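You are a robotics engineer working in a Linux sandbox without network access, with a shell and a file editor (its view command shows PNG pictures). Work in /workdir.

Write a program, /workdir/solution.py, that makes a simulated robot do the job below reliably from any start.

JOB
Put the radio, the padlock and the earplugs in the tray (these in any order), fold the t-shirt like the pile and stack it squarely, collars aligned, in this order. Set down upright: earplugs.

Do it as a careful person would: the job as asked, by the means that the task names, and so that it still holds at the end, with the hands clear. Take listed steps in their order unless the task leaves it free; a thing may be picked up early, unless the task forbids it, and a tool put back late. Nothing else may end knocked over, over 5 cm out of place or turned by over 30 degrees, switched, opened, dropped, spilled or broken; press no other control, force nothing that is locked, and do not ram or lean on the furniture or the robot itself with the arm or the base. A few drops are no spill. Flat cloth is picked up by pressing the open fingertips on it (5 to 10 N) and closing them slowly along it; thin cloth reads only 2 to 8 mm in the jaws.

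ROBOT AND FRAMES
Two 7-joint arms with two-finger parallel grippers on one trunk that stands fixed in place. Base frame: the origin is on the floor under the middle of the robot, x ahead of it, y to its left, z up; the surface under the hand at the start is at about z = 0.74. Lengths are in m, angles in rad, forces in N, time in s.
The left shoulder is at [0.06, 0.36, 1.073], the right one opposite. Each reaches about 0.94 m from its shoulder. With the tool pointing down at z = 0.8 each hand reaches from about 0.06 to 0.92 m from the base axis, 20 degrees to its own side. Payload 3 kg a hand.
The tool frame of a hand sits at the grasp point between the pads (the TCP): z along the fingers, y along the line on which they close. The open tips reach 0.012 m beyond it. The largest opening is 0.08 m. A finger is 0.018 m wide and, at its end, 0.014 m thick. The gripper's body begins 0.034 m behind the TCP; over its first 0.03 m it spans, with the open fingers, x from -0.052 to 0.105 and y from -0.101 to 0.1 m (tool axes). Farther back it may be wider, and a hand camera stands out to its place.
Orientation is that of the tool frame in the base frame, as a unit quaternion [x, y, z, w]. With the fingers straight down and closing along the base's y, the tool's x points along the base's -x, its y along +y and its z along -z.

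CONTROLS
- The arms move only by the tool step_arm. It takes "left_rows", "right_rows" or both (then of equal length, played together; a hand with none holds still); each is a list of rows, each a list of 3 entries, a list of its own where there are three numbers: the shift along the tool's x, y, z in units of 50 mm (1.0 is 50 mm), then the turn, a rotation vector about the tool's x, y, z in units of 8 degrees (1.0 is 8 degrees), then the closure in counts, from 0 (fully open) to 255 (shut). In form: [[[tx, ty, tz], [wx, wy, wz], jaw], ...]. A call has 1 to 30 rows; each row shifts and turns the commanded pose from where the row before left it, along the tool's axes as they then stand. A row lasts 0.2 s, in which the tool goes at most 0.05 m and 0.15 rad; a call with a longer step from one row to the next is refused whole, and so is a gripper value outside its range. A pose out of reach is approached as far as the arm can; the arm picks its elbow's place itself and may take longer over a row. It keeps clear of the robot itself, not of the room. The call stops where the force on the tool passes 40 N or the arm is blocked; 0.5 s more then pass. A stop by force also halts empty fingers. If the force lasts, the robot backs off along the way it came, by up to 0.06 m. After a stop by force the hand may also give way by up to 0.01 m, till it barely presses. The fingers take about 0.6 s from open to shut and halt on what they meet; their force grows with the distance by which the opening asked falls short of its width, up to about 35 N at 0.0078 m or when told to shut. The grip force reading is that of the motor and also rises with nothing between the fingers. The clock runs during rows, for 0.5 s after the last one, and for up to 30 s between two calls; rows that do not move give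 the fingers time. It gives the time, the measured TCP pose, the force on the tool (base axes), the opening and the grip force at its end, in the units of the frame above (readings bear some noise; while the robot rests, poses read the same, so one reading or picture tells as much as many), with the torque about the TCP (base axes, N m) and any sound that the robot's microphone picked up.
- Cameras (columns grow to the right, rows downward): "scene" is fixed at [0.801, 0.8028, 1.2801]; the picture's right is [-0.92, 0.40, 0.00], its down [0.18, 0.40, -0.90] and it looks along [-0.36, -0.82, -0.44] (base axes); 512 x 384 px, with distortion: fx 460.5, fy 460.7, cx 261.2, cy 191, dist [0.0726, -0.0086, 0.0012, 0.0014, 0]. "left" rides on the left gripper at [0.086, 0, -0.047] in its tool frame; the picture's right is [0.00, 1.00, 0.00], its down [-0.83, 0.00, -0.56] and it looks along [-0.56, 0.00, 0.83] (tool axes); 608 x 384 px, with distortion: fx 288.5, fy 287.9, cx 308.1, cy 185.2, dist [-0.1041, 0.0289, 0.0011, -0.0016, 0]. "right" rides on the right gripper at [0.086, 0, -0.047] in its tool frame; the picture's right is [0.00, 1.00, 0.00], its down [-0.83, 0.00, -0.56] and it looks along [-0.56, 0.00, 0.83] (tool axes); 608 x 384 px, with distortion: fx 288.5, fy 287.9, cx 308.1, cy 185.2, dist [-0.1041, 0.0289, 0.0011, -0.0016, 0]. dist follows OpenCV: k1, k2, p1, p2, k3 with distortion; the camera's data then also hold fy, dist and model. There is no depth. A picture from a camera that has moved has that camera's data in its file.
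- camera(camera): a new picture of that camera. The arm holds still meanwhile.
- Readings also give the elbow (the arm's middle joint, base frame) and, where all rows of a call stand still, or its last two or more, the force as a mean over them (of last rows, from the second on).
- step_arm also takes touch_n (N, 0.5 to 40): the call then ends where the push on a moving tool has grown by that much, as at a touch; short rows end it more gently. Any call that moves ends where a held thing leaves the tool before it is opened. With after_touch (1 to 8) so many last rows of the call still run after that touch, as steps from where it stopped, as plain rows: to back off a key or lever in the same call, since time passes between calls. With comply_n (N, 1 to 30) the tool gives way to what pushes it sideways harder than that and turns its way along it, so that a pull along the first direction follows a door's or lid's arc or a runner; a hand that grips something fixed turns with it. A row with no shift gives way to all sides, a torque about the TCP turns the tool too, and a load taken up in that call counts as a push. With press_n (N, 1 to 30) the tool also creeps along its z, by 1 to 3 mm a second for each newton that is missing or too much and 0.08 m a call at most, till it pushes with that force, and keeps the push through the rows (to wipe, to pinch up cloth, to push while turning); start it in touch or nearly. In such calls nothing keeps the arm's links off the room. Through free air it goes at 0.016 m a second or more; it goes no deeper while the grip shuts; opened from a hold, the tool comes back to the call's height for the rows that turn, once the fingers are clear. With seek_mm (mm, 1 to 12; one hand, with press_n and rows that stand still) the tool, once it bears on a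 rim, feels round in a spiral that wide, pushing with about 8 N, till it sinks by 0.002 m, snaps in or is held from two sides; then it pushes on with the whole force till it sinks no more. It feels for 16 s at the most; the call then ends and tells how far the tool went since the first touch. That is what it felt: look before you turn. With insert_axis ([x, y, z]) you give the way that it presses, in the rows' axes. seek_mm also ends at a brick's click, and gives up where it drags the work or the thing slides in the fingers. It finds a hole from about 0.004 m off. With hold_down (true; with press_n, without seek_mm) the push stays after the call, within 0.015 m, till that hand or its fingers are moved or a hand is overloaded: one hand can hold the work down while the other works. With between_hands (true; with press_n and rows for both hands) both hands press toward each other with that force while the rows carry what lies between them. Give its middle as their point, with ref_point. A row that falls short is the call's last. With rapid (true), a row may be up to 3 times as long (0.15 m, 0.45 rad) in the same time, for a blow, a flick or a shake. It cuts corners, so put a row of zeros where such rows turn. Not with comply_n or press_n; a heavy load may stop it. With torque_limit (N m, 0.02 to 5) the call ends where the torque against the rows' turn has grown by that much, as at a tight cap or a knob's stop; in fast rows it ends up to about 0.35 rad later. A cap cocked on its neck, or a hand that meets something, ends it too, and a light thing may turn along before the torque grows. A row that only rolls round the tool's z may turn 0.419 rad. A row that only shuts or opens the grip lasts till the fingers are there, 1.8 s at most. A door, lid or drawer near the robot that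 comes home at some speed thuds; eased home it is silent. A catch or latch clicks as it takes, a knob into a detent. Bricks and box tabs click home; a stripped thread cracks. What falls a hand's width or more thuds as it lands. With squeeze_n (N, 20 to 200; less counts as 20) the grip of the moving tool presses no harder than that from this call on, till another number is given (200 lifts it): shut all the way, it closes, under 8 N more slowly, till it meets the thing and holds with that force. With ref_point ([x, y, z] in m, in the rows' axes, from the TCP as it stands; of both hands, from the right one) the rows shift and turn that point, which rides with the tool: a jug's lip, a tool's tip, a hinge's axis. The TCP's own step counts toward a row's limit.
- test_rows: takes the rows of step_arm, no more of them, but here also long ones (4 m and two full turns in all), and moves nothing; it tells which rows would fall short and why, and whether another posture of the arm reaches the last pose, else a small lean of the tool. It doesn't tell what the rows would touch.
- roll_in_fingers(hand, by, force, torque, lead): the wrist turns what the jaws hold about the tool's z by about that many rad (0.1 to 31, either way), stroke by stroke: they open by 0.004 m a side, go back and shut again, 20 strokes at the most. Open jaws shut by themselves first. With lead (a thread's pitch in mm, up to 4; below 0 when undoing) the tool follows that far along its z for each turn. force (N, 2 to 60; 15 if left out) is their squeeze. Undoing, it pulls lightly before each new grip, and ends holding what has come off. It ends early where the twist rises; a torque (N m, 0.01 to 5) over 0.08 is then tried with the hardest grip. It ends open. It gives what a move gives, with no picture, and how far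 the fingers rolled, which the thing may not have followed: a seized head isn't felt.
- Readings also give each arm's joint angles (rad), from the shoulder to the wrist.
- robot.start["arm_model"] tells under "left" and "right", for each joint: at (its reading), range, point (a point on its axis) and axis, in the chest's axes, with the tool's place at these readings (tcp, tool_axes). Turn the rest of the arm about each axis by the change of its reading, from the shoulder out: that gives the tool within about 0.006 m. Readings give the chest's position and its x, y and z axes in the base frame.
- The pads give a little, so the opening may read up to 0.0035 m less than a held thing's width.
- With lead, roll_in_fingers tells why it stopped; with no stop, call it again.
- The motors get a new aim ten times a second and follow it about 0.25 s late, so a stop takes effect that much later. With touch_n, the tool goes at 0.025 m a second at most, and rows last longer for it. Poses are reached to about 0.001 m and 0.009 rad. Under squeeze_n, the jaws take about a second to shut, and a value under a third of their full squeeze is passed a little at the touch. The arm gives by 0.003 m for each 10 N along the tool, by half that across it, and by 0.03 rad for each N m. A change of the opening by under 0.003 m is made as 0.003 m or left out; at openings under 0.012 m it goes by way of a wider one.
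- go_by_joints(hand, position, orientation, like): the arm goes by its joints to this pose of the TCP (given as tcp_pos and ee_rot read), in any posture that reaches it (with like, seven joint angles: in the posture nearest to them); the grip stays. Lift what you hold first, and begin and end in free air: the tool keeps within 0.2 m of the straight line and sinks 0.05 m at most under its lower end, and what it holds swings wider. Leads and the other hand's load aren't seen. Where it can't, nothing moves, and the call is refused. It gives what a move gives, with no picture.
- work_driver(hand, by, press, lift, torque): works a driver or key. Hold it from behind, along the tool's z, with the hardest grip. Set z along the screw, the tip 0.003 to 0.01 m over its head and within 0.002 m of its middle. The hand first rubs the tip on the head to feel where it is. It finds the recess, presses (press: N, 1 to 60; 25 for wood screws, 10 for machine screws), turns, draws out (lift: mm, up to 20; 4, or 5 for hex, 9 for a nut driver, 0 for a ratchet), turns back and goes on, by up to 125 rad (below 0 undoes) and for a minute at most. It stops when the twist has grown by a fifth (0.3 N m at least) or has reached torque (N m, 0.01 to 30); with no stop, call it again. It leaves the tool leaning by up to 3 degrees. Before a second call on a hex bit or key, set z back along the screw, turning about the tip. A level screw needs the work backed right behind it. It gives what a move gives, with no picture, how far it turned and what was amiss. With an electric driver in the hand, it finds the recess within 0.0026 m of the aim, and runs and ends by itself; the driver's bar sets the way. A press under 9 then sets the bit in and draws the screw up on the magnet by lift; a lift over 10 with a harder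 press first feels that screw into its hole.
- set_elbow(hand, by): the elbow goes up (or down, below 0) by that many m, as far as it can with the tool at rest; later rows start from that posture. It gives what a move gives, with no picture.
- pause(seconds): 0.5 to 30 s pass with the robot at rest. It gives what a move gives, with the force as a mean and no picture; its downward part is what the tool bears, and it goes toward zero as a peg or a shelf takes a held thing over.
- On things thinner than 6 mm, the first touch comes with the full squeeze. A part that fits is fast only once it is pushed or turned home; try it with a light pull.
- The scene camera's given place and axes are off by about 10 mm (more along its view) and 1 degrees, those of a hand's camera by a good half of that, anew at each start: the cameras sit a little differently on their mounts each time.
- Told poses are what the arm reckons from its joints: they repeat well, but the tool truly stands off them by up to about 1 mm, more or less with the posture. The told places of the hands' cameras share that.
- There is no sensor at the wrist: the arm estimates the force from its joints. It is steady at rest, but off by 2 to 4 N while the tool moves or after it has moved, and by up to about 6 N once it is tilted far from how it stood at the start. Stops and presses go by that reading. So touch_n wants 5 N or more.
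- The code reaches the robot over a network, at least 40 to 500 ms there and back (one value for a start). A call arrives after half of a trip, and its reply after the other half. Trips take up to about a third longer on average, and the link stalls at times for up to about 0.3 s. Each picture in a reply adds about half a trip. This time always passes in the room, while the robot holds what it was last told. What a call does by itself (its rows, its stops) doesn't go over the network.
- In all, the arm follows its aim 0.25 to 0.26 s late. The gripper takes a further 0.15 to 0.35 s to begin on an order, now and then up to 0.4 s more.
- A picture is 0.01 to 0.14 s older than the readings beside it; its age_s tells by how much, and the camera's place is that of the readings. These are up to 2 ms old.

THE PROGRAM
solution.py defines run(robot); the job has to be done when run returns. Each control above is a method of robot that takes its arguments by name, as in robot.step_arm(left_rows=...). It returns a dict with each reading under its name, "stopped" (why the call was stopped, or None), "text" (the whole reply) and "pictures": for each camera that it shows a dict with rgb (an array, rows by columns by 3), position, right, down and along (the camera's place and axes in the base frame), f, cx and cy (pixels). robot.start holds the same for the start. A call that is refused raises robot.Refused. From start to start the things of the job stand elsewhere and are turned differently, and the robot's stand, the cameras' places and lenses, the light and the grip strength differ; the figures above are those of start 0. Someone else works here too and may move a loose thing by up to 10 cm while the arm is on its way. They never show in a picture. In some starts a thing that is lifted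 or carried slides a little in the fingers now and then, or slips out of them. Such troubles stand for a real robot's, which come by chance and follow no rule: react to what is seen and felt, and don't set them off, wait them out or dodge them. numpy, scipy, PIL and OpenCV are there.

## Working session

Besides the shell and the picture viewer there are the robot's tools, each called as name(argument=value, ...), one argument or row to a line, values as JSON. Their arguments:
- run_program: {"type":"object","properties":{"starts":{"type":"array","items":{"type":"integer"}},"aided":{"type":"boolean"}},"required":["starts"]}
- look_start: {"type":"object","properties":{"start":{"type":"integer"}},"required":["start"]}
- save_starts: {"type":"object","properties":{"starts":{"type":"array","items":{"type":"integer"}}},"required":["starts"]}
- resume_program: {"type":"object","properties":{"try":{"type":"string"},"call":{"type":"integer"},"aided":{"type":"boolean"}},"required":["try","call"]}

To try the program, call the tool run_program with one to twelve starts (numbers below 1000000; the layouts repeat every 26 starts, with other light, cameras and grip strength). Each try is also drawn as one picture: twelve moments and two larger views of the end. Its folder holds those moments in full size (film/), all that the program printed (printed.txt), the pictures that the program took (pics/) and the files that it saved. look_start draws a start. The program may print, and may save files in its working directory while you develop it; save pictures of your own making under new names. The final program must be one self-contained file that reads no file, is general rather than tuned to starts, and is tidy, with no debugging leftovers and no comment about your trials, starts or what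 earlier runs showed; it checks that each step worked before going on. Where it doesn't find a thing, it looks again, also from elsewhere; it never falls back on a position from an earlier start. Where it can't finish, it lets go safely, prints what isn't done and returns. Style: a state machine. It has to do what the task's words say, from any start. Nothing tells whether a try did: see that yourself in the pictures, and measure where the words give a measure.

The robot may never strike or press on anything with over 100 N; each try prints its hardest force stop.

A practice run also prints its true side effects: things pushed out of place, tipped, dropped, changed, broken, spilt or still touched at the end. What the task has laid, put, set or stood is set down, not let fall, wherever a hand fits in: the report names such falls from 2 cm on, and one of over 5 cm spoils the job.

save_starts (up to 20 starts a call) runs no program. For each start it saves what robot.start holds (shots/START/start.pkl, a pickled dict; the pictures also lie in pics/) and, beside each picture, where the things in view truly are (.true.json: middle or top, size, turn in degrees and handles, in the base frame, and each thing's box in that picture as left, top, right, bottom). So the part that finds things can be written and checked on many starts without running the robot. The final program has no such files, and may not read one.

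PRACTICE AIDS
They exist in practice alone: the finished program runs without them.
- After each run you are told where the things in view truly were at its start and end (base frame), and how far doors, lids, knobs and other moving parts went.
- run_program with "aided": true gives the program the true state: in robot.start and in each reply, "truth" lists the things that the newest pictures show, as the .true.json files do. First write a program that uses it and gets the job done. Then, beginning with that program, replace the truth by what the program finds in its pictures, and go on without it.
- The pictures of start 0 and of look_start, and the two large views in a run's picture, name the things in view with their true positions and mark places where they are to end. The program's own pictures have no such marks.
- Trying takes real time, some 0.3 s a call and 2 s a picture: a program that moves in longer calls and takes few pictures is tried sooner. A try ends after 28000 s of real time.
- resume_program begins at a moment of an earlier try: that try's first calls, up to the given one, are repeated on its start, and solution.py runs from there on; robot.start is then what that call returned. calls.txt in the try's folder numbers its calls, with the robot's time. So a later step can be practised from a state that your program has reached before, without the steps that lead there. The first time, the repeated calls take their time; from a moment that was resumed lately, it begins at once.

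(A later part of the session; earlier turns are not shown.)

```bash
cd /workdir; cat src/a_head.py src/d_scene.py src/j_job.py
```

```text
"""Put the radio, padlock and earplugs in the tray, then fold the t-shirt and stack it on the pile."""
import itertools
import math
import time
from collections import Counter

import cv2
import numpy as np
from scipy import ndimage
from scipy.optimize import least_squares, minimize
from scipy.spatial.transform import Rotation

HANDS = ("left", "right")
OTHER = {"left": "right", "right": "left"}
SIDE = {"left": 1.0, "right": -1.0}
TABLE_Z = 0.74
UP = np.array([0.0, 0.0, 1.0])
FINGERS_DOWN = np.diag([-1.0, 1.0, -1.0])
QUARTER = math.pi / 2


class Trouble(Exception):
    """A step could not be carried out."""


# ---------------------------------------------------------------- geometry

def turn(vector):
    """Rotation matrix of a rotation vector."""
    x, y, z = vector
    angle = math.sqrt(x * x + y * y + z * z)
    if angle < 1e-15:
        return np.eye(3)
    k = np.array([[0.0, -z, y], [z, 0.0, -x], [-y, x, 0.0]]) / angle
    return np.eye(3) + math.sin(angle) * k + (1 - math.cos(angle)) * (k @ k)


def turn_vector(matrix):
    return Rotation.from_matrix(matrix).as_rotvec()


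def wrap(angle, period=2 * math.pi):
    return (angle + period / 2) % period - period / 2


def heading(angle):
    return np.array([math.cos(angle), math.sin(angle)])


def angle_of(v):
    return math.atan2(v[1], v[0])


def unit(v):
    return np.asarray(v, float) / max(np.linalg.norm(v), 1e-9)


def left_of(v):
    return np.array([-v[1], v[0]])


def at(xy, height):
    """The point over xy at a height above the table."""
    return np.array([xy[0], xy[1], TABLE_Z + height])


def pose(xy, height, yaw=0.0, pitch=0.0, roll=0.0):
    """Fingers down, the camera looking along yaw; pitch swings the fingers the way it looks, roll to its left."""
    return np.array([xy[0], xy[1], TABLE_Z + height, yaw, pitch, roll])


def aimed(xy, height, yaw, pitch):
    """The pose from which the hand's camera has a place on the table in the middle of its picture."""
    ahead = -0.086 * math.cos(pitch) - 0.047 * math.sin(pitch)
    ahead += (height + 0.047 * math.cos(pitch) - 0.086 * math.sin(pitch)) * math.tan(pitch + 0.54)
    return pose(xy - ahead * heading(yaw), height, yaw, pitch)


def raised(p, height):
    """The same pose at another height above the table."""
    return np.r_[p[:2], TABLE_Z + height, p[3:]]


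def tool_axes(p):
    return turn((0, 0, p[3])) @ turn((p[5], -p[4], 0)) @ FINGERS_DOWN


def rectangle(centre, angle, half):
    along = heading(angle)
    return np.array([centre + i * half[0] * along + j * half[1] * left_of(along)
                     for i, j in ((1, 1), (-1, 1), (-1, -1), (1, -1))])


def disk(radius):
    r = max(1, int(round(radius)))
    return cv2.getStructuringElement(cv2.MORPH_ELLIPSE, (2 * r + 1, 2 * r + 1))


def opened(mask, radius):
    return cv2.morphologyEx(mask.astype(np.uint8), cv2.MORPH_OPEN, disk(radius)) > 0


def closed(mask, radius):
    return cv2.morphologyEx(mask.astype(np.uint8), cv2.MORPH_CLOSE, disk(radius)) > 0


def grown(mask, radius):
    return cv2.distanceTransform((~mask).astype(np.uint8), cv2.DIST_L2, 5) <= radius + 0.01


def shrunk(mask, radius):
    return ~grown(~mask, radius)


def filled(mask):
    outlines, _ = cv2.findContours(mask.astype(np.uint8), cv2.RETR_EXTERNAL, cv2.CHAIN_APPROX_SIMPLE)
    return cv2.drawContours(np.zeros(mask.shape, np.uint8), outlines, -1, 1, cv2.FILLED) > 0


def hull(mask):
    outline = cv2.convexHull(cv2.findNonZero(mask.astype(np.uint8)))
    return cv2.fillConvexPoly(np.zeros(mask.shape, np.uint8), outline, 1) > 0


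def blobs(mask, least=1):
    """The connected parts of a mask with at least so many pixels, largest first."""
    count, labels, stats, _ = cv2.connectedComponentsWithStats(mask.astype(np.uint8))
    order = sorted(range(1, count), key=lambda i: -stats[i, cv2.CC_STAT_AREA])
    return [labels == i for i in order if stats[i, cv2.CC_STAT_AREA] >= least]



# ---------------------------------------------------------------- the table and the solid things on it

class Table:
    """The table's near edge, its bare top and the walls that bound it."""

    def __init__(self, views, shoulders):
        self.grid = grid = Grid((-0.1, -1.1), (1.5, 1.3), 0.005)
        green, seen = np.zeros((2,) + grid.shape, bool)
        for view in views:
            top = view.top(grid)
            steep = np.linalg.norm(grid.xy - view.position[:2], axis=-1) < 2.6 * (view.position[2] - TABLE_Z)
            green |= opened(top.table, 2) & steep
            seen |= top.seen & steep
        parts = blobs(closed(green, 3), 4000)
        if not parts:
            raise Trouble("no table in view")
        outline = grid.outline(parts[0])
        border = outline[grid.read(shrunk(seen, 4), outline) > 0.5]
        angle = max(np.radians(np.arange(0, 90, 0.25)),
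                    key=lambda a: sum(self.side(outline, border, a + k * QUARTER)[2] for k in range(4)))
        sides = [self.side(outline, border, angle + k * QUARTER) for k in range(4)]
        self.inward, self.edge, _ = max(sides, key=lambda s: s[1])
        self.left = left_of(self.inward)
        self.walls = [(normal, offset) for normal, offset, length in sides
                      if length * grid.step > 0.1 and min(s[:2] @ normal for s in shoulders) > offset + 0.1]
        self.top = grid.fill(cv2.convexHull(outline.astype(np.float32))[:, 0])

    @staticmethod
    def side(outline, border, angle):
        """The inward normal of the table's side at an angle, its offset, and on how many points it rests."""
        normal = heading(angle)
        depths = border @ normal
        depths = depths[depths < (outline @ normal).min() + 0.03]
        if len(depths) == 0:
            return normal, (outline @ normal).min(), 0
        middle = np.median(depths)
        return normal, middle - 0.002, np.exp(-0.5 * ((depths - middle) / 0.004) ** 2).sum()

    @property
    def yaw(self):
        return angle_of(self.inward)

    def place(self, deep, across):
        """The point so deep in from the near edge and so far to the left."""
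        return (self.edge + deep) * self.inward + across * self.left

    def deep(self, xy):
        return np.asarray(xy)[..., :2] @ self.inward - self.edge

    def across(self, xy):
        return np.asarray(xy)[..., :2] @ self.left

    def covers(self, grid):
        return self.grid.read(shrunk(self.top, 1), grid.xy) > 0.5


class Solid:
    """A box on the table: its middle, the angle of its long axis, its half sizes and its height."""

    def __init__(self, centre, angle, half, height):
        self.centre, self.angle, self.half, self.height = np.array(centre, float), angle, np.array(half), height

    @property
    def along(self):
        return heading(self.angle)

    @property
    def corners(self):
        return rectangle(self.centre, self.angle, self.half)

    def local(self, xy):
        return (np.asarray(xy) - self.centre) @ np.array([self.along, left_of(self.along)]).T

    def point(self, ahead, left):
        return self.centre + ahead * self.along + left * left_of(self.along)

    def shifted(self, shift):
        return Solid(self.centre + shift, self.angle, self.half, self.height)

    def distance(self, xy):
        """Signed distance from the outline, positive outside."""
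        beyond = np.abs(self.local(xy)) - self.half
        return np.linalg.norm(np.maximum(beyond, 0), axis=-1) + np.minimum(beyond.max(-1), 0)

    def fitted(self, grid, evidence, free=False):
        """This box shifted and turned, and resized if free, to cover the most positive evidence."""
        near = (np.abs(self.distance(grid.xy)) < 0.025) & (evidence != 0)
        points, weights = grid.xy[near], evidence[near]

        def box(x):
            grow = 0.01 * x[3:] if free else 0
            return Solid(self.centre + 0.01 * x[:2], self.angle + 0.01 * x[2] / self.half.max(),
                         self.half + grow, self.height)

        def loss(x):
            trial = box(x)
            return -weights @ np.prod(1 + np.tanh((trial.half - np.abs(trial.local(points))) / 0.003), -1)

        size = 5 if free else 3
        simplex = np.r_[np.zeros((1, size)), 0.4 * np.eye(size)]
        return box(minimize(loss, simplex[0], method="Nelder-Mead",
                            options={"initial_simplex": simplex, "xatol": 0.02, "fatol": 1e9}).x)


def footprint(views, grid, heights, colour, background=None, within=True):
    """Evidence for where a thing of one colour stands: 1 inside, -1 outside, 0 where nothing shows."""
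    inside, outside = np.zeros((2,) + grid.shape)
    for view in views:
        tops = [view.top(grid, h, within) for h in heights]
        masks = [colour(t) for t in tops]
        inside += np.all(masks, 0)
        outside += np.any([(t.seen if background is None else background(t)) & ~m for t, m in zip(tops, masks)], 0)
    return np.sign(inside - 1.5 * outside)


def box_around(grid, mask, height):
    centre, sides, degrees = cv2.minAreaRect(grid.xy[mask].astype(np.float32))
    angle = math.radians(degrees) + (QUARTER if sides[1] > sides[0] else 0)
    return Solid(centre, angle, np.sort(sides)[::-1] / 2, height)


class Kind:
    """What is known of a thing beforehand: its body's half sizes, its height, its colour and what juts from it."""

    def __init__(self, name, half, height, colour, tail=0.0, grasp=0.016):
        self.name, self.half, self.height, self.colour = name, np.array(half), height, colour
        self.tail, self.grasp = tail, grasp

    def find(self, views, table, near=None, radius=0.16, floor=0.0):
        """The thing's body as a box that points toward its tail, or None."""
        grid = (Grid((0.1, -1.0), (1.25, 1.1), 0.003) if near is None else Grid.around(near, radius, 0.0015))
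        heights = (floor + 0.2 * self.height, floor + 0.85 * self.height)
        evidence = footprint(views, grid, heights, self.colour, within=table.covers(grid))
        area = 4 * self.half.prod()
        boxes = []
        for part in blobs(opened(evidence > 0, 0.008 / grid.step), 0.4 * area / grid.step ** 2):
            box = box_around(grid, part, self.height)
            boxes.append((np.abs(np.log(box.half / self.half)).sum() + 1 - grid.area(part) / (4 * box.half.prod()), box))
        if not boxes or min(b[0] for b in boxes) > 0.8:
            return None
        box = min(boxes, key=lambda b: b[0])[1]
        if not self.tail:
            return Solid(box.centre, 0.0, self.half, self.height)
        tops = [v.top(grid, floor + 0.5 * self.height, table.covers(grid)) for v in views]
        metal = sum((t.grey & ~grown(self.colour(t), 0.004 / grid.step) & ~(tray_mask(t) & (floor == 0))) + 0.06 * ~t.seen
                    for t in tops)
        options = []
        for quarter in range(0, 4, 1 if self.half[0] < 1.5 * self.half[1] else 2):
            body = Solid(box.centre, box.angle + quarter * QUARTER, self.half, self.height)
            zone = Solid(body.point(self.half[0] + 0.021, 0), body.angle, (0.013, self.half[1]), 0)
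            options.append((metal[grid.fill(zone.corners)].sum(), body))
        return max(options, key=lambda o: o[0])[1].fitted(grid, evidence)

    def whole(self, body):
        """The box round the body and its tail."""
        return Solid(body.point(self.tail / 2, 0), body.angle, self.half + (self.tail / 2, 0), self.height)


ITEMS = (Kind("radio", (0.049, 0.025), 0.03, radio_mask, tail=0.04),
         Kind("padlock", (0.024, 0.019), 0.02, padlock_mask, tail=0.033),
         Kind("earplugs", (0.022, 0.022), 0.045, earplugs_mask, grasp=0.028))
TRAY_HEIGHT, TRAY_FLOOR, TRAY_WALL = 0.04, 0.004, 0.004


def tray_footprint(views, grid):
    return footprint(views, grid, (0.01, TRAY_HEIGHT - 0.002), tray_mask,
                     lambda t: opened(closed(t.table, 1), 0.02 / grid.step))


def tray_stands(view, tray):
    """Whether a picture agrees with where the tray is thought to be."""
    grid = Grid.around(tray.centre, 0.26, 0.002)
    evidence, distance = tray_footprint([view], grid), tray.distance(grid.xy)
    return grid.area(opened((evidence * np.sign(distance) > 0) & (np.abs(distance) > 0.008), 1)) < 2e-4


def find_tray(views, known=None):
    """The tray's outer box; where it is known already, its size is kept."""
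    grid = Grid((0.1, -1.0), (1.25, 1.1), 0.003) if known is None else Grid.around(known.centre, 0.26, 0.002)
    evidence = tray_footprint(views, grid)
    parts = blobs(opened(evidence > 0, 0.004 / grid.step), 0.008 / grid.step ** 2)
    if not parts:
        return None
    box = box_around(grid, parts[0], TRAY_HEIGHT)
    if known is None:
        return box.fitted(grid, evidence, free=True)
    turned = known.angle + wrap(box.angle - known.angle, QUARTER)
    trials = [guess.fitted(grid, evidence) for guess in (known, Solid(box.centre, turned, known.half, TRAY_HEIGHT))]
    return max(trials, key=lambda t: evidence[t.distance(grid.xy) < 0].sum())


def box_gap(first, second):
    """How far apart two boxes are; below zero where they overlap."""
    return min(a.distance(np.linspace(b.corners, np.roll(b.corners, 1, 0), 9)).min()
               for a, b in ((first, second), (second, first)))


def lettering(top, cloth):
    """The print on a piece of cloth as a point at its emblem, turned from the words toward that; None without one."""
    inner = shrunk(cloth, 0.005 / top.grid.step)
    if not (inner & top.blue).any():
        return None
    emblem = inner & top.seen & (top.blueness < -0.1) & (top.redness > 0.2)
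    words = inner & top.seen & (top.light > np.median(top.light[inner & top.blue]) + 0.45) & (top.blueness > 0.12)
    words &= ~grown(emblem, 0.008 / top.grid.step)
    if top.grid.area(emblem) < 1.5e-4:
        return None
    centre = top.grid.xy[emblem].mean(0)
    words = top.grid.xy[words & (np.linalg.norm(top.grid.xy - centre, axis=-1) < 0.095)]
    if len(words) * top.grid.step ** 2 < 1.5e-4:
        return Solid(centre, None, (0, 0), top.height)
    upward = angle_of(centre - words.mean(0))
    across_lines = angle_of(np.linalg.eigh(np.cov(words.T))[1][:, 0])
    return Solid(centre, upward + np.clip(0.7 * wrap(across_lines - upward, math.pi), -0.15, 0.15), (0, 0), top.height)


def cloth_mask(top):
    return filled(closed(top.blue, 0.003 / top.grid.step))


PILE_HEIGHT, STACK_HEIGHT = 0.042, 0.062


def find_pile(views, known=None, height=PILE_HEIGHT):
    """The pile of folded shirts as a box that points toward their collars."""
    grid = Grid((0.1, -1.0), (1.25, 1.1), 0.003) if known is None else Grid.around(known.centre, 0.28, 0.002)
    evidence = footprint(views, grid, (height - 0.013, height), cloth_mask, lambda t: t.table)
    parts = blobs(opened(evidence > 0, 0.042 / grid.step), 0.03 / grid.step ** 2)
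    boxes = [box_around(grid, part, height) for part in parts]
    squareness = [grid.area(part) / (4 * box.half.prod()) for part, box in zip(parts, boxes)]
    if not parts or max(squareness) < 0.84:
        return None
    merits = squareness if known is None else [-np.linalg.norm(box.centre - known.centre) for box in boxes]
< truncated lines 366-428 >
...)
        if state in ("survey", "check_stack", "return_pile"):
            return state
        if state == "unstack":
            self.halved, self.sheet = False, None
        if state == "read_shirt":
            self.troubles["t-shirt"] += 1
            return state if self.troubles["t-shirt"] < 5 else self.give_up()
        if state.endswith("_item") and self.way:
            self.troubles[self.way.kind.name] += 1
            if self.troubles[self.way.kind.name] > 6:
                self.given_up.add(self.way.kind.name)
            return "choose_item" if state == "check_item" else "check_item"
        return "read_shirt"

    def give_up(self):
        """End the job, after pushing the pile back if that has been moved."""
        ended, self.ending = self.ending, True
        if self.visits["hoist"] > self.LIMITS["hoist"]:
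            self.cloth.put_back()
        self.let_go()
        return "return_pile" if self.home and not ended else "finish"

    def let_go(self):
        """Set down whatever the hands hold, open them and lift them clear."""
        for hand in filter(self.cloth.holds, HANDS):
            self.body.grip({hand: 0.0}, rows=3)
        for hand in filter(self.cloth.holds, HANDS):
            self.body.move({hand: [raised(self.body.pose(hand), 0.013)]}, touch_n=6, lean=False)
            self.body.grip({hand: self.body.gap(hand) + 0.02}, rows=3)
        for hand in HANDS:
            if self.body.pose(hand)[2] < TABLE_Z + 0.14:
                self.body.move({hand: self.body.rising(hand, 0.15)}, speed=0.12)

    def finish(self):
        self.let_go()
        missing = [f"the {kind.name} not in the tray" for kind in ITEMS if kind.name not in self.stowed]
        missing += [] if self.stacked else ["the t-shirt not folded and stacked"]
        if self.home and np.linalg.norm(self.home.centre - self.pile.centre) > 0.04:
            missing.append("the pile not back in its place")
        print("Not done: " + ", ".join(missing) if missing else "Done.")

    # ------------------------------------------------------------ looking

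    def distance(self, hand, xy):
        return np.linalg.norm(self.shoulders[hand][:2] - xy)

    def go(self, hand, goals, twist=0.0):
        """Bring the empty hand through free air to the first of these poses it can get to; tell whether it did."""
        body, solids = self.body, [s for s in (self.tray, self.pile, self.heap) if s is not None]
        here = body.pose(hand)
        for goal in goals:
            joints = body.posture(hand, goal, twist, solids)
            if joints is None:
                continue
            if here[2] < TABLE_Z + 0.16:
                body.travel({hand: body.rising(hand, 0.17)})
            if np.linalg.norm(goal - here) < 0.15 and np.abs(joints - body.joints(hand)).max() < 0.3:
                body.travel({hand: [goal]})
                return True
            for inward in (0.0, 0.1, 0.1):
                here = body.pose(hand)
                if inward and body.walls:
                    normal = min(body.walls, key=lambda w: here[:2] @ w[0] - w[1])[0]
                    body.travel({hand: [here + np.r_[inward * normal, 0, 0, 0, 0]]})
                if body.swing_room(hand, joints, solids) > 0.008:
                    if body.swing(hand, goal, joints):
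                        return True
                    break
        return False

    def park(self, hand, far=False):
        """Draw the hand back to its own side, and farther out if need be."""
        here, home = self.body.pose(hand), self.shoulders[hand][:2]
        spots = [home + (ahead, SIDE[hand] * out) for ahead, out in ((0.3, 0.27), (0.36, 0.04), (0.36, -0.04), (0.3, -0.14))]
        spots = spots if far else spots[1:]
        if np.linalg.norm(here[:2] - spots[0]) > 0.1 or here[2] < TABLE_Z + 0.19:
            self.go(hand, [pose(spot, 0.34, np.clip(here[3], -1.5, 1.5)) for spot in spots])

    def overlook(self, xy, height=0.3, hands=None, facing=None):
        """A picture from above a place, by a hand that can get there; None if neither can."""
        for hand in hands or sorted(HANDS, key=lambda h: self.distance(h, xy)):
            bearing = angle_of(xy - self.shoulders[hand][:2])
            yaws = [self.body.pose(hand)[3] if facing is None else facing] + [bearing - SIDE[hand] * k * 0.8 for k in range(4)]
            goals = [aimed(xy, height, yaw, pitch) for pitch in (-0.35, -0.15, 0.05, 0.25) for yaw in yaws]
            goals = [g for g in goals if self.body.arms[hand].fits(g[:3], g, self.body.walls)]
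            if goals:
                self.make_way(hand, xy)
                if self.go(hand, goals):
                    return self.body.look(hand)
        return None

    def make_way(self, hand, *places):
        """Park the other hand if it is near where this one is going."""
        line = np.concatenate([np.linspace(self.body.pose(hand)[:2], xy, 10) for xy in places])
        if np.linalg.norm(line - self.body.pose(OTHER[hand])[:2], axis=1).min() < 0.4:
            self.park(OTHER[hand], far=(SIDE[OTHER[hand]] * line[:, 1]).max() > 0.2)

    def survey(self):
        """Find the table and its walls, calibrate the hand cameras, and find all things of the job."""
        body, start = self.body, self.body.robot.start
        first = self.visits["survey"] == 1
        views = [body.view(start["pictures"][h], h) for h in HANDS] if first else [body.look(h) for h in HANDS]
        ahead = 0.42 + 0.06 * (self.visits["survey"] - 1)
        vantages = (("left", (ahead, 0.16), 0.58, 0.0, -0.25), ("right", (ahead, -0.25), 0.58, 0.0, -0.25),
                    ("left", (ahead + 0.16, 0.25), 0.4, -1.3, -0.15), ("left", (ahead + 0.08, 0.3), 0.42, 1.2, -0.15),
                    ("left", (ahead, 0.44), 0.42, 0.0, -0.1), ("right", (ahead + 0.12, -0.2), 0.4, 1.3, -0.15),
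                    ("right", (ahead + 0.08, -0.2), 0.42, -0.7, -0.15))
        for number, (hand, xy, height, yaw, pitch) in enumerate(vantages):
            if self.go(hand, [pose(np.add(xy, shift), height, yaw, pitch) for shift in ((0, 0), (-0.06, 0.1))]):
                views.append(body.look(hand))
            if number < 2:
                body.walls = Table(views, self.shoulders.values()).walls
        for view in views:
            view.mount(np.zeros(6))
        body.mounts = calibrate(views, Grid((0.2, -0.8), (1.2, 0.9), 0.003))
        for view in views:
            view.mount(body.mounts[view.hand])
        self.table = Table(views, self.shoulders.values())
        body.walls = self.table.walls
        self.tray, self.pile = find_tray(views), find_pile(views)
        if self.tray is None or self.pile is None:
            views += filter(None, [self.overlook(self.table.place(0.28, across), 0.4) for across in (-0.35, 0.25, 0.45)])
            self.tray, self.pile = find_tray(views), find_pile(views)
        if self.tray is None or self.pile is None:
            raise Trouble("the tray or the pile is not in view")
        self.heap = find_heap(views, self.table, self.pile)
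        self.items = {kind.name: kind.find(views, self.table) for kind in ITEMS}
        return "choose_item"

    # ------------------------------------------------------------ things into the tray

    def solids(self, but=None):
        others = [k.whole(self.items[k.name]) for k in ITEMS if k is not but and self.items[k.name] is not None]
        return [s for s in (self.tray, self.pile, self.heap) if s is not None] + others

    def contents(self, but):
        return [k.whole(self.items[k.name]) for k in ITEMS if k is not but and k.name in self.stowed]

    def search(self, kind):
        """Look for a thing from above where it was last seen, then along the whole table."""
        last = self.items[kind.name]
        middle = self.table.across(self.tray.centre)
        places = [] if last is None else [last.centre]
        for xy in places + [self.table.place(0.22, middle + across) for across in (0.05, 0.35, 0.65)]:
            view = self.overlook(xy, 0.36)
            box = view and kind.find([view], self.table)
            if box is not None:
                return kind.find([view], self.table, box.centre) or box
        return None

    def aim(self, way, state):
        """Choose the transfer's place in the tray."""
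        slots = tray_slots(self.body, way, self.tray, self.contents(way.kind), self.table)
        return workable(self.body, way, state, slots, TRAY_FLOOR, self.solids(way.kind))

    def transfers(self, kind):
        """Transfers into the tray, then those to a spot where the other hand can take over."""
        box, solids = self.items[kind.name], self.solids(kind)
        hands = sorted(HANDS, key=lambda h: self.distance(h, self.tray.centre))
        for hand in hands:
            barred = any(h == hand and box.distance(xy) < 0.02 for h, xy in self.barred)
            if self.distance(hand, self.tray.centre) < 0.9 and not barred:
                yield from (way for way, state in grasps(self.body, hand, kind, box, solids) if self.aim(way, state))
        for way, state in grasps(self.body, hands[1], kind, box, solids):
            if workable(self.body, way, state, handover_spots(way, self.table, solids, self.body.arms[hands[0]]), 0.0, solids):
                yield way

    def plan(self, kind):
        """The handiest transfer; after repeated trouble with a thing, a different one."""
        skipped = 3 * max(0, self.troubles[kind.name] - 1)
        return next(itertools.islice(self.transfers(kind), skipped, None), None) or next(self.transfers(kind), None)

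    def choose_item(self):
        todo = [kind for kind in ITEMS if kind.name not in self.stowed | self.given_up]
        for kind in todo:
            if self.items[kind.name] is None:
                self.items[kind.name] = self.search(kind)
            self.way = self.items[kind.name] and self.plan(kind)
            if self.way:
                return "pick_item"
        self.given_up.update(kind.name for kind in todo)
        if self.farthest(self.lane(0.25)[0], 0.2, 0.155, 0.05, 0.5) < 0.15:
            print("The hands cannot work together on this table.")
            return "finish"
        return "read_shirt"

    def pick_item(self):
        body, way = self.body, self.way
        hand, kind = way.hand, way.kind
        self.make_way(hand, way.grasp[:2], way.goal.centre)
        if not self.go(hand, [way.above(way.ENTRY, body.walls)], way.twist):
            self.barred += [(hand, way.box.centre)] if self.troubles[kind.name] >= 2 else []
            raise Trouble(f"no free way to the {kind.name}")
        body.travel({hand: [way.above(way.HOVER, body.walls)]}, opening=way.opening, lean=False)
        box = self.items[kind.name] = kind.find([body.look(hand)], self.table, way.box.centre)
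        if box is None:
            self.items[kind.name] = way.box
            raise Trouble(f"the {kind.name} is not where it was seen")
        shift, slack = np.linalg.norm(box.centre - way.box.centre), 1 + self.surprises[kind.name] / 2
        turned = wrap(box.angle - way.box.angle, math.pi if shift < 0.02 else 2 * math.pi) if kind.tail else 0.0
        box.angle = way.box.angle + turned
        if shift > 0.012 * slack or abs(turned) > 0.15 * slack:
            self.surprises[kind.name] += 1
            return "choose_item"
        way.grasp[:4], way.box = way.holding(box)[:4], box
        body.travel({hand: way.descent()}, speed=0.15, lean=False)
        body.move({hand: [way.grasp]}, speed=0.05, touch_n=8, lean=False)
        if body.pose(hand)[2] > way.grasp[2] + 0.006:
            raise Trouble(f"the fingers met something beside the {kind.name}")
        body.grip({hand: 0.0})
        if not self.holds(way):
            raise Trouble(f"the {kind.name} is not in the grip")
        return "place_item"

    def holds(self, way):
        return abs(self.body.gap(way.hand) - 2 * way.kind.half[1]) < 0.008

    def look_past(self, way):
        """A picture by the hand that holds the thing, with the thing itself left out."""
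        view, here = self.body.look(way.hand), self.body.pose(way.hand)
        corners = rectangle(way.goal.centre, way.goal.angle, way.kind.half + 0.006)
        view.hide([at(c, here[2] - way.grasp[2] + h) for c in corners for h in (-0.004, way.kind.height + 0.004)])
        return view

    def place_item(self):
        body, way = self.body, self.way
        hand, kind = way.hand, way.kind
        for goal in way.carry(self.solids(kind)):
            if not (body.move({hand: [goal]}, speed=0.17, lean=False) and self.holds(way)):
                raise Trouble(f"the {kind.name} did not arrive")
        way.grasp, way.box = way.holding(way.goal), way.goal
        if way.floor and not tray_stands(self.look_past(way), self.tray):
            return "aim_item"
        landing = way.landing()
        body.move({hand: [landing - (0, 0, 0.006, 0, 0, 0)]}, speed=0.05, touch_n=6, lean=False)
        if not self.holds(way):
            raise Trouble(f"the {kind.name} left the grip")
        if body.pose(hand)[2] > landing[2] + 0.008:
            return "aim_item"
        body.grip({hand: 2 * kind.half[1] + 0.012}, rows=3)
        if way.clings:
            wiggle = [body.pose(hand) + (0, 0, -0.007, twist, 0, 0) for twist in (0.3, -0.3, 0.0)]
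            body.move({hand: wiggle}, spin=0.5, lean=False)
        self.items[kind.name] = way.goal
        body.travel({hand: [raised(landing, way.HOVER)]}, speed=0.15, lean=False)
        return "check_item"

    def aim_item(self):
        """With the thing in the hand, look at the tray from higher up and choose the place in it anew."""
        body, way = self.body, self.way
        body.move({way.hand: [raised(way.grasp, 0.22)]}, speed=0.15, lean=False)
        self.tray = find_tray([self.look_past(way)], self.tray) or self.tray
        if not self.aim(way, (body.pose(way.hand), body.joints(way.hand))):
            raise Trouble(f"no place in the tray for the {way.kind.name}")
        return "place_item"

    def check_item(self):
        """See where the thing last handled is now; if it does not show, feel whether it clings to a finger."""
        kind, hand = self.way.kind, self.way.hand
        box = kind.find([self.body.look(hand)], self.table, self.body.pose(hand)[:2], floor=TRAY_FLOOR)
        if box is None and self.way.box is self.way.goal:
            self.body.grip({hand: 0.0})
            self.way.clings = self.holds(self.way)
            if self.way.clings:
                return "place_item"
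        box = box or self.search(kind)
        if box is None or self.items[kind.name] is not self.way.goal or self.way.goal.distance(box.centre) > -0.005:
            self.items[kind.name] = box
        if box is None:
            self.given_up.add(kind.name)
        elif self.tray.distance(self.items[kind.name].corners).max() < 0.0:
            self.stowed.add(kind.name)
        return "choose_item"
```

```bash
cd /workdir; sed -n 228,252p src/d_scene.py; sed -n 1,45p src/j_job.py; cat src/e_items.py
```

```text
    grid = Grid((0.1, -1.0), (1.25, 1.1), 0.003) if known is None else Grid.around(known.centre, 0.28, 0.002)
    evidence = footprint(views, grid, (height - 0.013, height), cloth_mask, lambda t: t.table)
    parts = blobs(opened(evidence > 0, 0.042 / grid.step), 0.03 / grid.step ** 2)
    boxes = [box_around(grid, part, height) for part in parts]
    squareness = [grid.area(part) / (4 * box.half.prod()) for part, box in zip(parts, boxes)]
    if not parts or max(squareness) < 0.84:
        return None
    merits = squareness if known is None else [-np.linalg.norm(box.centre - known.centre) for box in boxes]
    box = boxes[int(np.argmax(merits))].fitted(grid, evidence, free=True)
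    close = Grid.around(box.centre, 0.2, 0.002)
    face = close.fill(box.corners)
    marks = [lettering(top, face) for top in (v.top(close, height) for v in views) if top.seen[face].mean() > 0.8]
    ways = [mark.along for mark in marks if mark and mark.angle is not None]
    if not ways:
        return None
    quarters = round(wrap(angle_of(np.mean(ways, 0)) - box.angle) / QUARTER)
    return Solid(box.centre, wrap(box.angle + quarters * QUARTER), np.roll(box.half, quarters), height)


def find_heap(views, table, pile):
    """A box round the crumpled shirt."""
    grid = Grid((0.1, -1.0), (1.25, 1.1), 0.004)
    evidence = footprint(views, grid, (0.015,), cloth_mask, lambda t: t.table, table.covers(grid))
    parts = blobs(opened((evidence > 0) & (pile.distance(grid.xy) > 0.02), 2), 0.012 / grid.step ** 2)
    return box_around(grid, parts[0], 0.09) if parts else None


# ---------------------------------------------------------------- the state machine

class Job:
    """Each state does one step, checks it and returns the state that comes next."""

    LIMITS = {"survey": 3, "choose_item": 40, "pick_item": 36, "place_item": 30, "aim_item": 10, "check_item": 36,
              "read_shirt": 120, "tow_tip": 6, "take_tip": 10, "hoist": 14, "take_second": 14, "take_pair": 12, "open_out": 20,
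              "shake_out": 14, "fold_side": 36, "shift_shirt": 24, "line_up": 48, "slide_packet": 18, "pull_pile": 10,
              "push_pile": 12, "fold_half": 8, "stack": 8, "check_stack": 8, "return_pile": 30}
    OPENING = ("hoist", "take_second", "take_pair", "open_out", "shake_out")

    def __init__(self, robot):
        self.body = Body(robot)
        self.shoulders = {h: arm.shoulder for h, arm in self.body.arms.items()}
        self.cloth = ClothMoves(self.body)
        self.table = self.tray = self.pile = self.heap = self.way = None
        self.shirt = self.tow = self.tail = self.sheet = self.packet = None
        self.home = self.goal = None
        self.folds, self.shakes, self.refolds, self.margin = 0, 0, 0, 0.02
        self.items, self.stowed, self.given_up, self.barred = {}, set(), set(), []
        self.visits, self.troubles, self.surprises = Counter(), Counter(), Counter()
        self.laid_out = self.halved = self.stacked = self.ending = False

    def run(self, state="survey"):
        while state != "finish":
            state = self.step(state)
        self.finish()

    def step(self, state):
        self.visits[state] += 1
        if self.visits[state] > self.LIMITS.get(state, 4):
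            return self.give_up()
        try:
            return getattr(self, state)()
        except (Trouble, self.body.robot.Refused) as trouble:
            return self.recover(state, trouble)

    def recover(self, state, trouble):
        print(f"{state}: {trouble}")
        if state in self.OPENING and any(self.cloth.holds(h) and self.body.pose(h)[2] > TABLE_Z + 0.1 for h in HANDS):
            return "hoist"
        if state in ("fold_half", "stack"):
            self.cloth.put_back()


# ---------------------------------------------------------------- planning how a thing goes into the tray

class Transfer:
    """One thing's way from where it lies to where it is set down."""

    ENTRY, HOVER = 0.18, 0.12

    def __init__(self, kind, box, hand, grasp, play):
        self.kind, self.box, self.hand, self.grasp = kind, box, hand, grasp
        self.opening = 2 * kind.half[1] + play
        self.twist, self.goal, self.floor, self.clings = 0.0, None, 0.0, False

    def holding(self, box):
        """The hand's pose that holds the thing level in this grasp when the thing is at that box."""
        return pose(box.point(*self.box.local(self.grasp[:2])), self.grasp[2] - TABLE_Z,
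                    self.grasp[3] + box.angle - self.box.angle, self.grasp[4])

    @staticmethod
    def fingers(p, opening):
        """The room that the fingers take near their tips."""
        return Solid(p[:2], p[3], (0.011 + 0.03 * abs(p[4]), opening / 2 + 0.02), 0.0)

    def above(self, height, walls):
        """A pose above the grasp, the farther off a near wall the higher it is."""
        off = sum(normal * np.clip(0.2 + offset - self.grasp[:2] @ normal, 0, height - 0.08) for normal, offset in walls)
        return raised(np.r_[self.grasp[:2] + off, self.grasp[2:]], height)

    def descent(self):
        return [raised(self.grasp, self.kind.height + 0.04), raised(self.grasp, self.kind.height + 0.022)]

    def carry(self, solids):
        """The lift and the way to above the goal, no higher than what is in between demands."""
        end = self.holding(self.goal)
        line = np.linspace(self.grasp[:2], end[:2], 40)
        over = [s.height for s in solids if s.distance(line).min() < 0.03 + self.kind.half[0] + self.kind.tail]
        height = self.grasp[2] - TABLE_Z + max(over + [0.01]) + 0.011
        return [raised(self.grasp, height), raised(end, height)]

    def landing(self):
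        return self.holding(self.goal) + (0, 0, self.floor, 0, 0, 0)


def grasps(body, hand, kind, box, solids):
    """Ways for a hand to take a thing, most convenient first, each with the arm's state when it holds."""
    arm, options = body.arms[hand], []
    bearing = angle_of(box.centre - arm.shoulder[:2])
    long = kind.half[0] > 0.04
    for yaw in arm.yaws(box.centre, box.angle, math.pi if kind.tail else math.pi / 4):
        facing = Solid(box.centre, box.angle if kind.tail else yaw, box.half, box.height)
        for pitch, roll, shift in itertools.product((0.0, -0.2, 0.13, -0.3, -0.4), (0.0, -0.17, 0.17) if long else (0.0,),
                                                    (0.0, -0.022, 0.022, -0.032) if long else (0.0,)):
            grasp = pose(box.point(shift, 0), kind.grasp + 0.025 * abs(roll), yaw, pitch, roll)
            if arm.fits(grasp[:3], grasp, ()) and arm.clears_trunk(box.centre):
                gap = min([box_gap(Transfer.fingers(grasp, 2 * kind.half[1]), s) for s in solids] + [0.021])
                cost = 0.15 * abs(yaw - bearing) + 4 * abs(pitch) + 12 * abs(roll) + 40 * abs(shift)
                way = Transfer(kind, facing, hand, grasp, np.clip(2 * gap - 0.004, 0.011, 0.022))
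                options.append((cost - 60 * gap - 200 * min(gap, 0.005), way))
    hard = [s for s in solids if s.height < 0.06]
    away = sum(normal @ left_of(heading(bearing)) for normal, offset in body.walls
               if arm.shoulder[:2] @ normal - offset < 0.4)
    for _, way in sorted(options, key=lambda o: o[0]):
        entry, path = way.above(way.ENTRY, body.walls), [way.above(way.HOVER, body.walls), *way.descent(), way.grasp]
        for way.twist in (0.6 * np.sign(away), np.sign(away)) if abs(away) > 0.3 else (0.0,):
            joints = body.posture(hand, entry, way.twist, solids)
            room, state = (-1, None) if joints is None else body.foresee(hand, path, (entry, joints), False, hard)
            if room > 0.008:
                yield way, state


def tray_slots(body, way, tray, contents, table):
    """Places in the tray with room for the thing and the fingers; the handiest corner is kept for last."""
    kind, arm, slots = way.kind, body.arms[way.hand], []
    inner = Solid(tray.centre, tray.angle, tray.half - TRAY_WALL - 0.003, 0)
    places = np.array([tray.point(*o) for o in itertools.product(np.arange(-0.07, 0.071, 0.005), repeat=2)])
    handiest = max(rectangle(tray.centre, tray.angle, inner.half - 0.035), key=lambda c: c @ (table.left - table.inward))
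    for quarter in range(-3, 4):
        angle = way.box.angle + wrap(tray.angle - way.box.angle, QUARTER) + quarter * QUARTER
        box = Solid((0, 0), angle, kind.half, kind.height)
        hold = way.holding(box)
        if not np.isclose(arm.yaws(tray.centre, hold[3]), hold[3]).any():
            continue
        shapes = kind.whole(box), way.fingers(hold, 2 * kind.half[1] + 0.012)
        rim = np.concatenate([np.linspace(s.corners, np.roll(s.corners, 1, 0), 5).reshape(-1, 2) for s in shapes])
        points = places[:, None] + rim
        room = np.min([-inner.distance(points)] + [s.distance(points) for s in contents], (0, 2))
        middles = places + shapes[0].centre
        packing = np.linalg.norm(middles - handiest, axis=1) + np.abs(tray.local(middles)).max(1)
        kept = np.linalg.norm(points[:, :len(rim) // 2] - handiest, axis=-1).min(1)
        packing -= 5 * np.maximum(0.04 - kept, 0) if kind.tail else 0
        score = 25 * np.minimum(room, 0.011 if kind.tail else 0.016) + packing - 0.006 * abs(quarter)
        allowed = (room > 0.003) & arm.fits(np.c_[places, np.zeros(len(places))] + hold[:3], hold, body.walls)
        for _ in range(3):
            if allowed.any():
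                best = np.argmax(np.where(allowed, score, -1))
                slots.append((score[best], Solid(places[best], angle, kind.half, kind.height)))
                allowed &= (places - places[best]) @ table.left > 0.008
    return [box for _, box in sorted(slots, key=lambda s: -s[0])]


def handover_spots(way, table, solids, arm):
    """Free places on the table from which the other arm can take over, the handiest first."""
    places = np.array([table.place(deep, table.across(way.box.centre) + across)
                       for deep in np.arange(0.07, 0.3, 0.02) for across in np.arange(-0.6, 0.6, 0.02)])
    places = places[(np.min([s.distance(places) for s in solids], 0) > 0.075) & arm.clears_trunk(places - (0.02, 0))]
    reach, now = (np.linalg.norm(xy - arm.shoulder[:2], axis=-1) for xy in (places, way.box.centre))
    cost = 3 * np.maximum(reach - min(0.68, now - 0.1), 0) + np.linalg.norm(places - way.box.centre, axis=1)
    return [Solid(places[i], way.box.angle, way.kind.half, way.kind.height) for i in np.argsort(cost)[:12] if reach[i] < 0.75]


def workable(body, way, state, goals, floor, solids):
    """Give the transfer the first of these goals that the arm can serve; tell whether there was one."""
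    way.floor = floor
    for way.goal in goals[:12]:
        path = way.carry(solids) + [way.landing(), raised(way.landing(), way.HOVER)]
        if body.foresee(way.hand, path, state, False, [s for s in solids if s.height < 0.06])[0] > 0.008:
            return True
    return False
```

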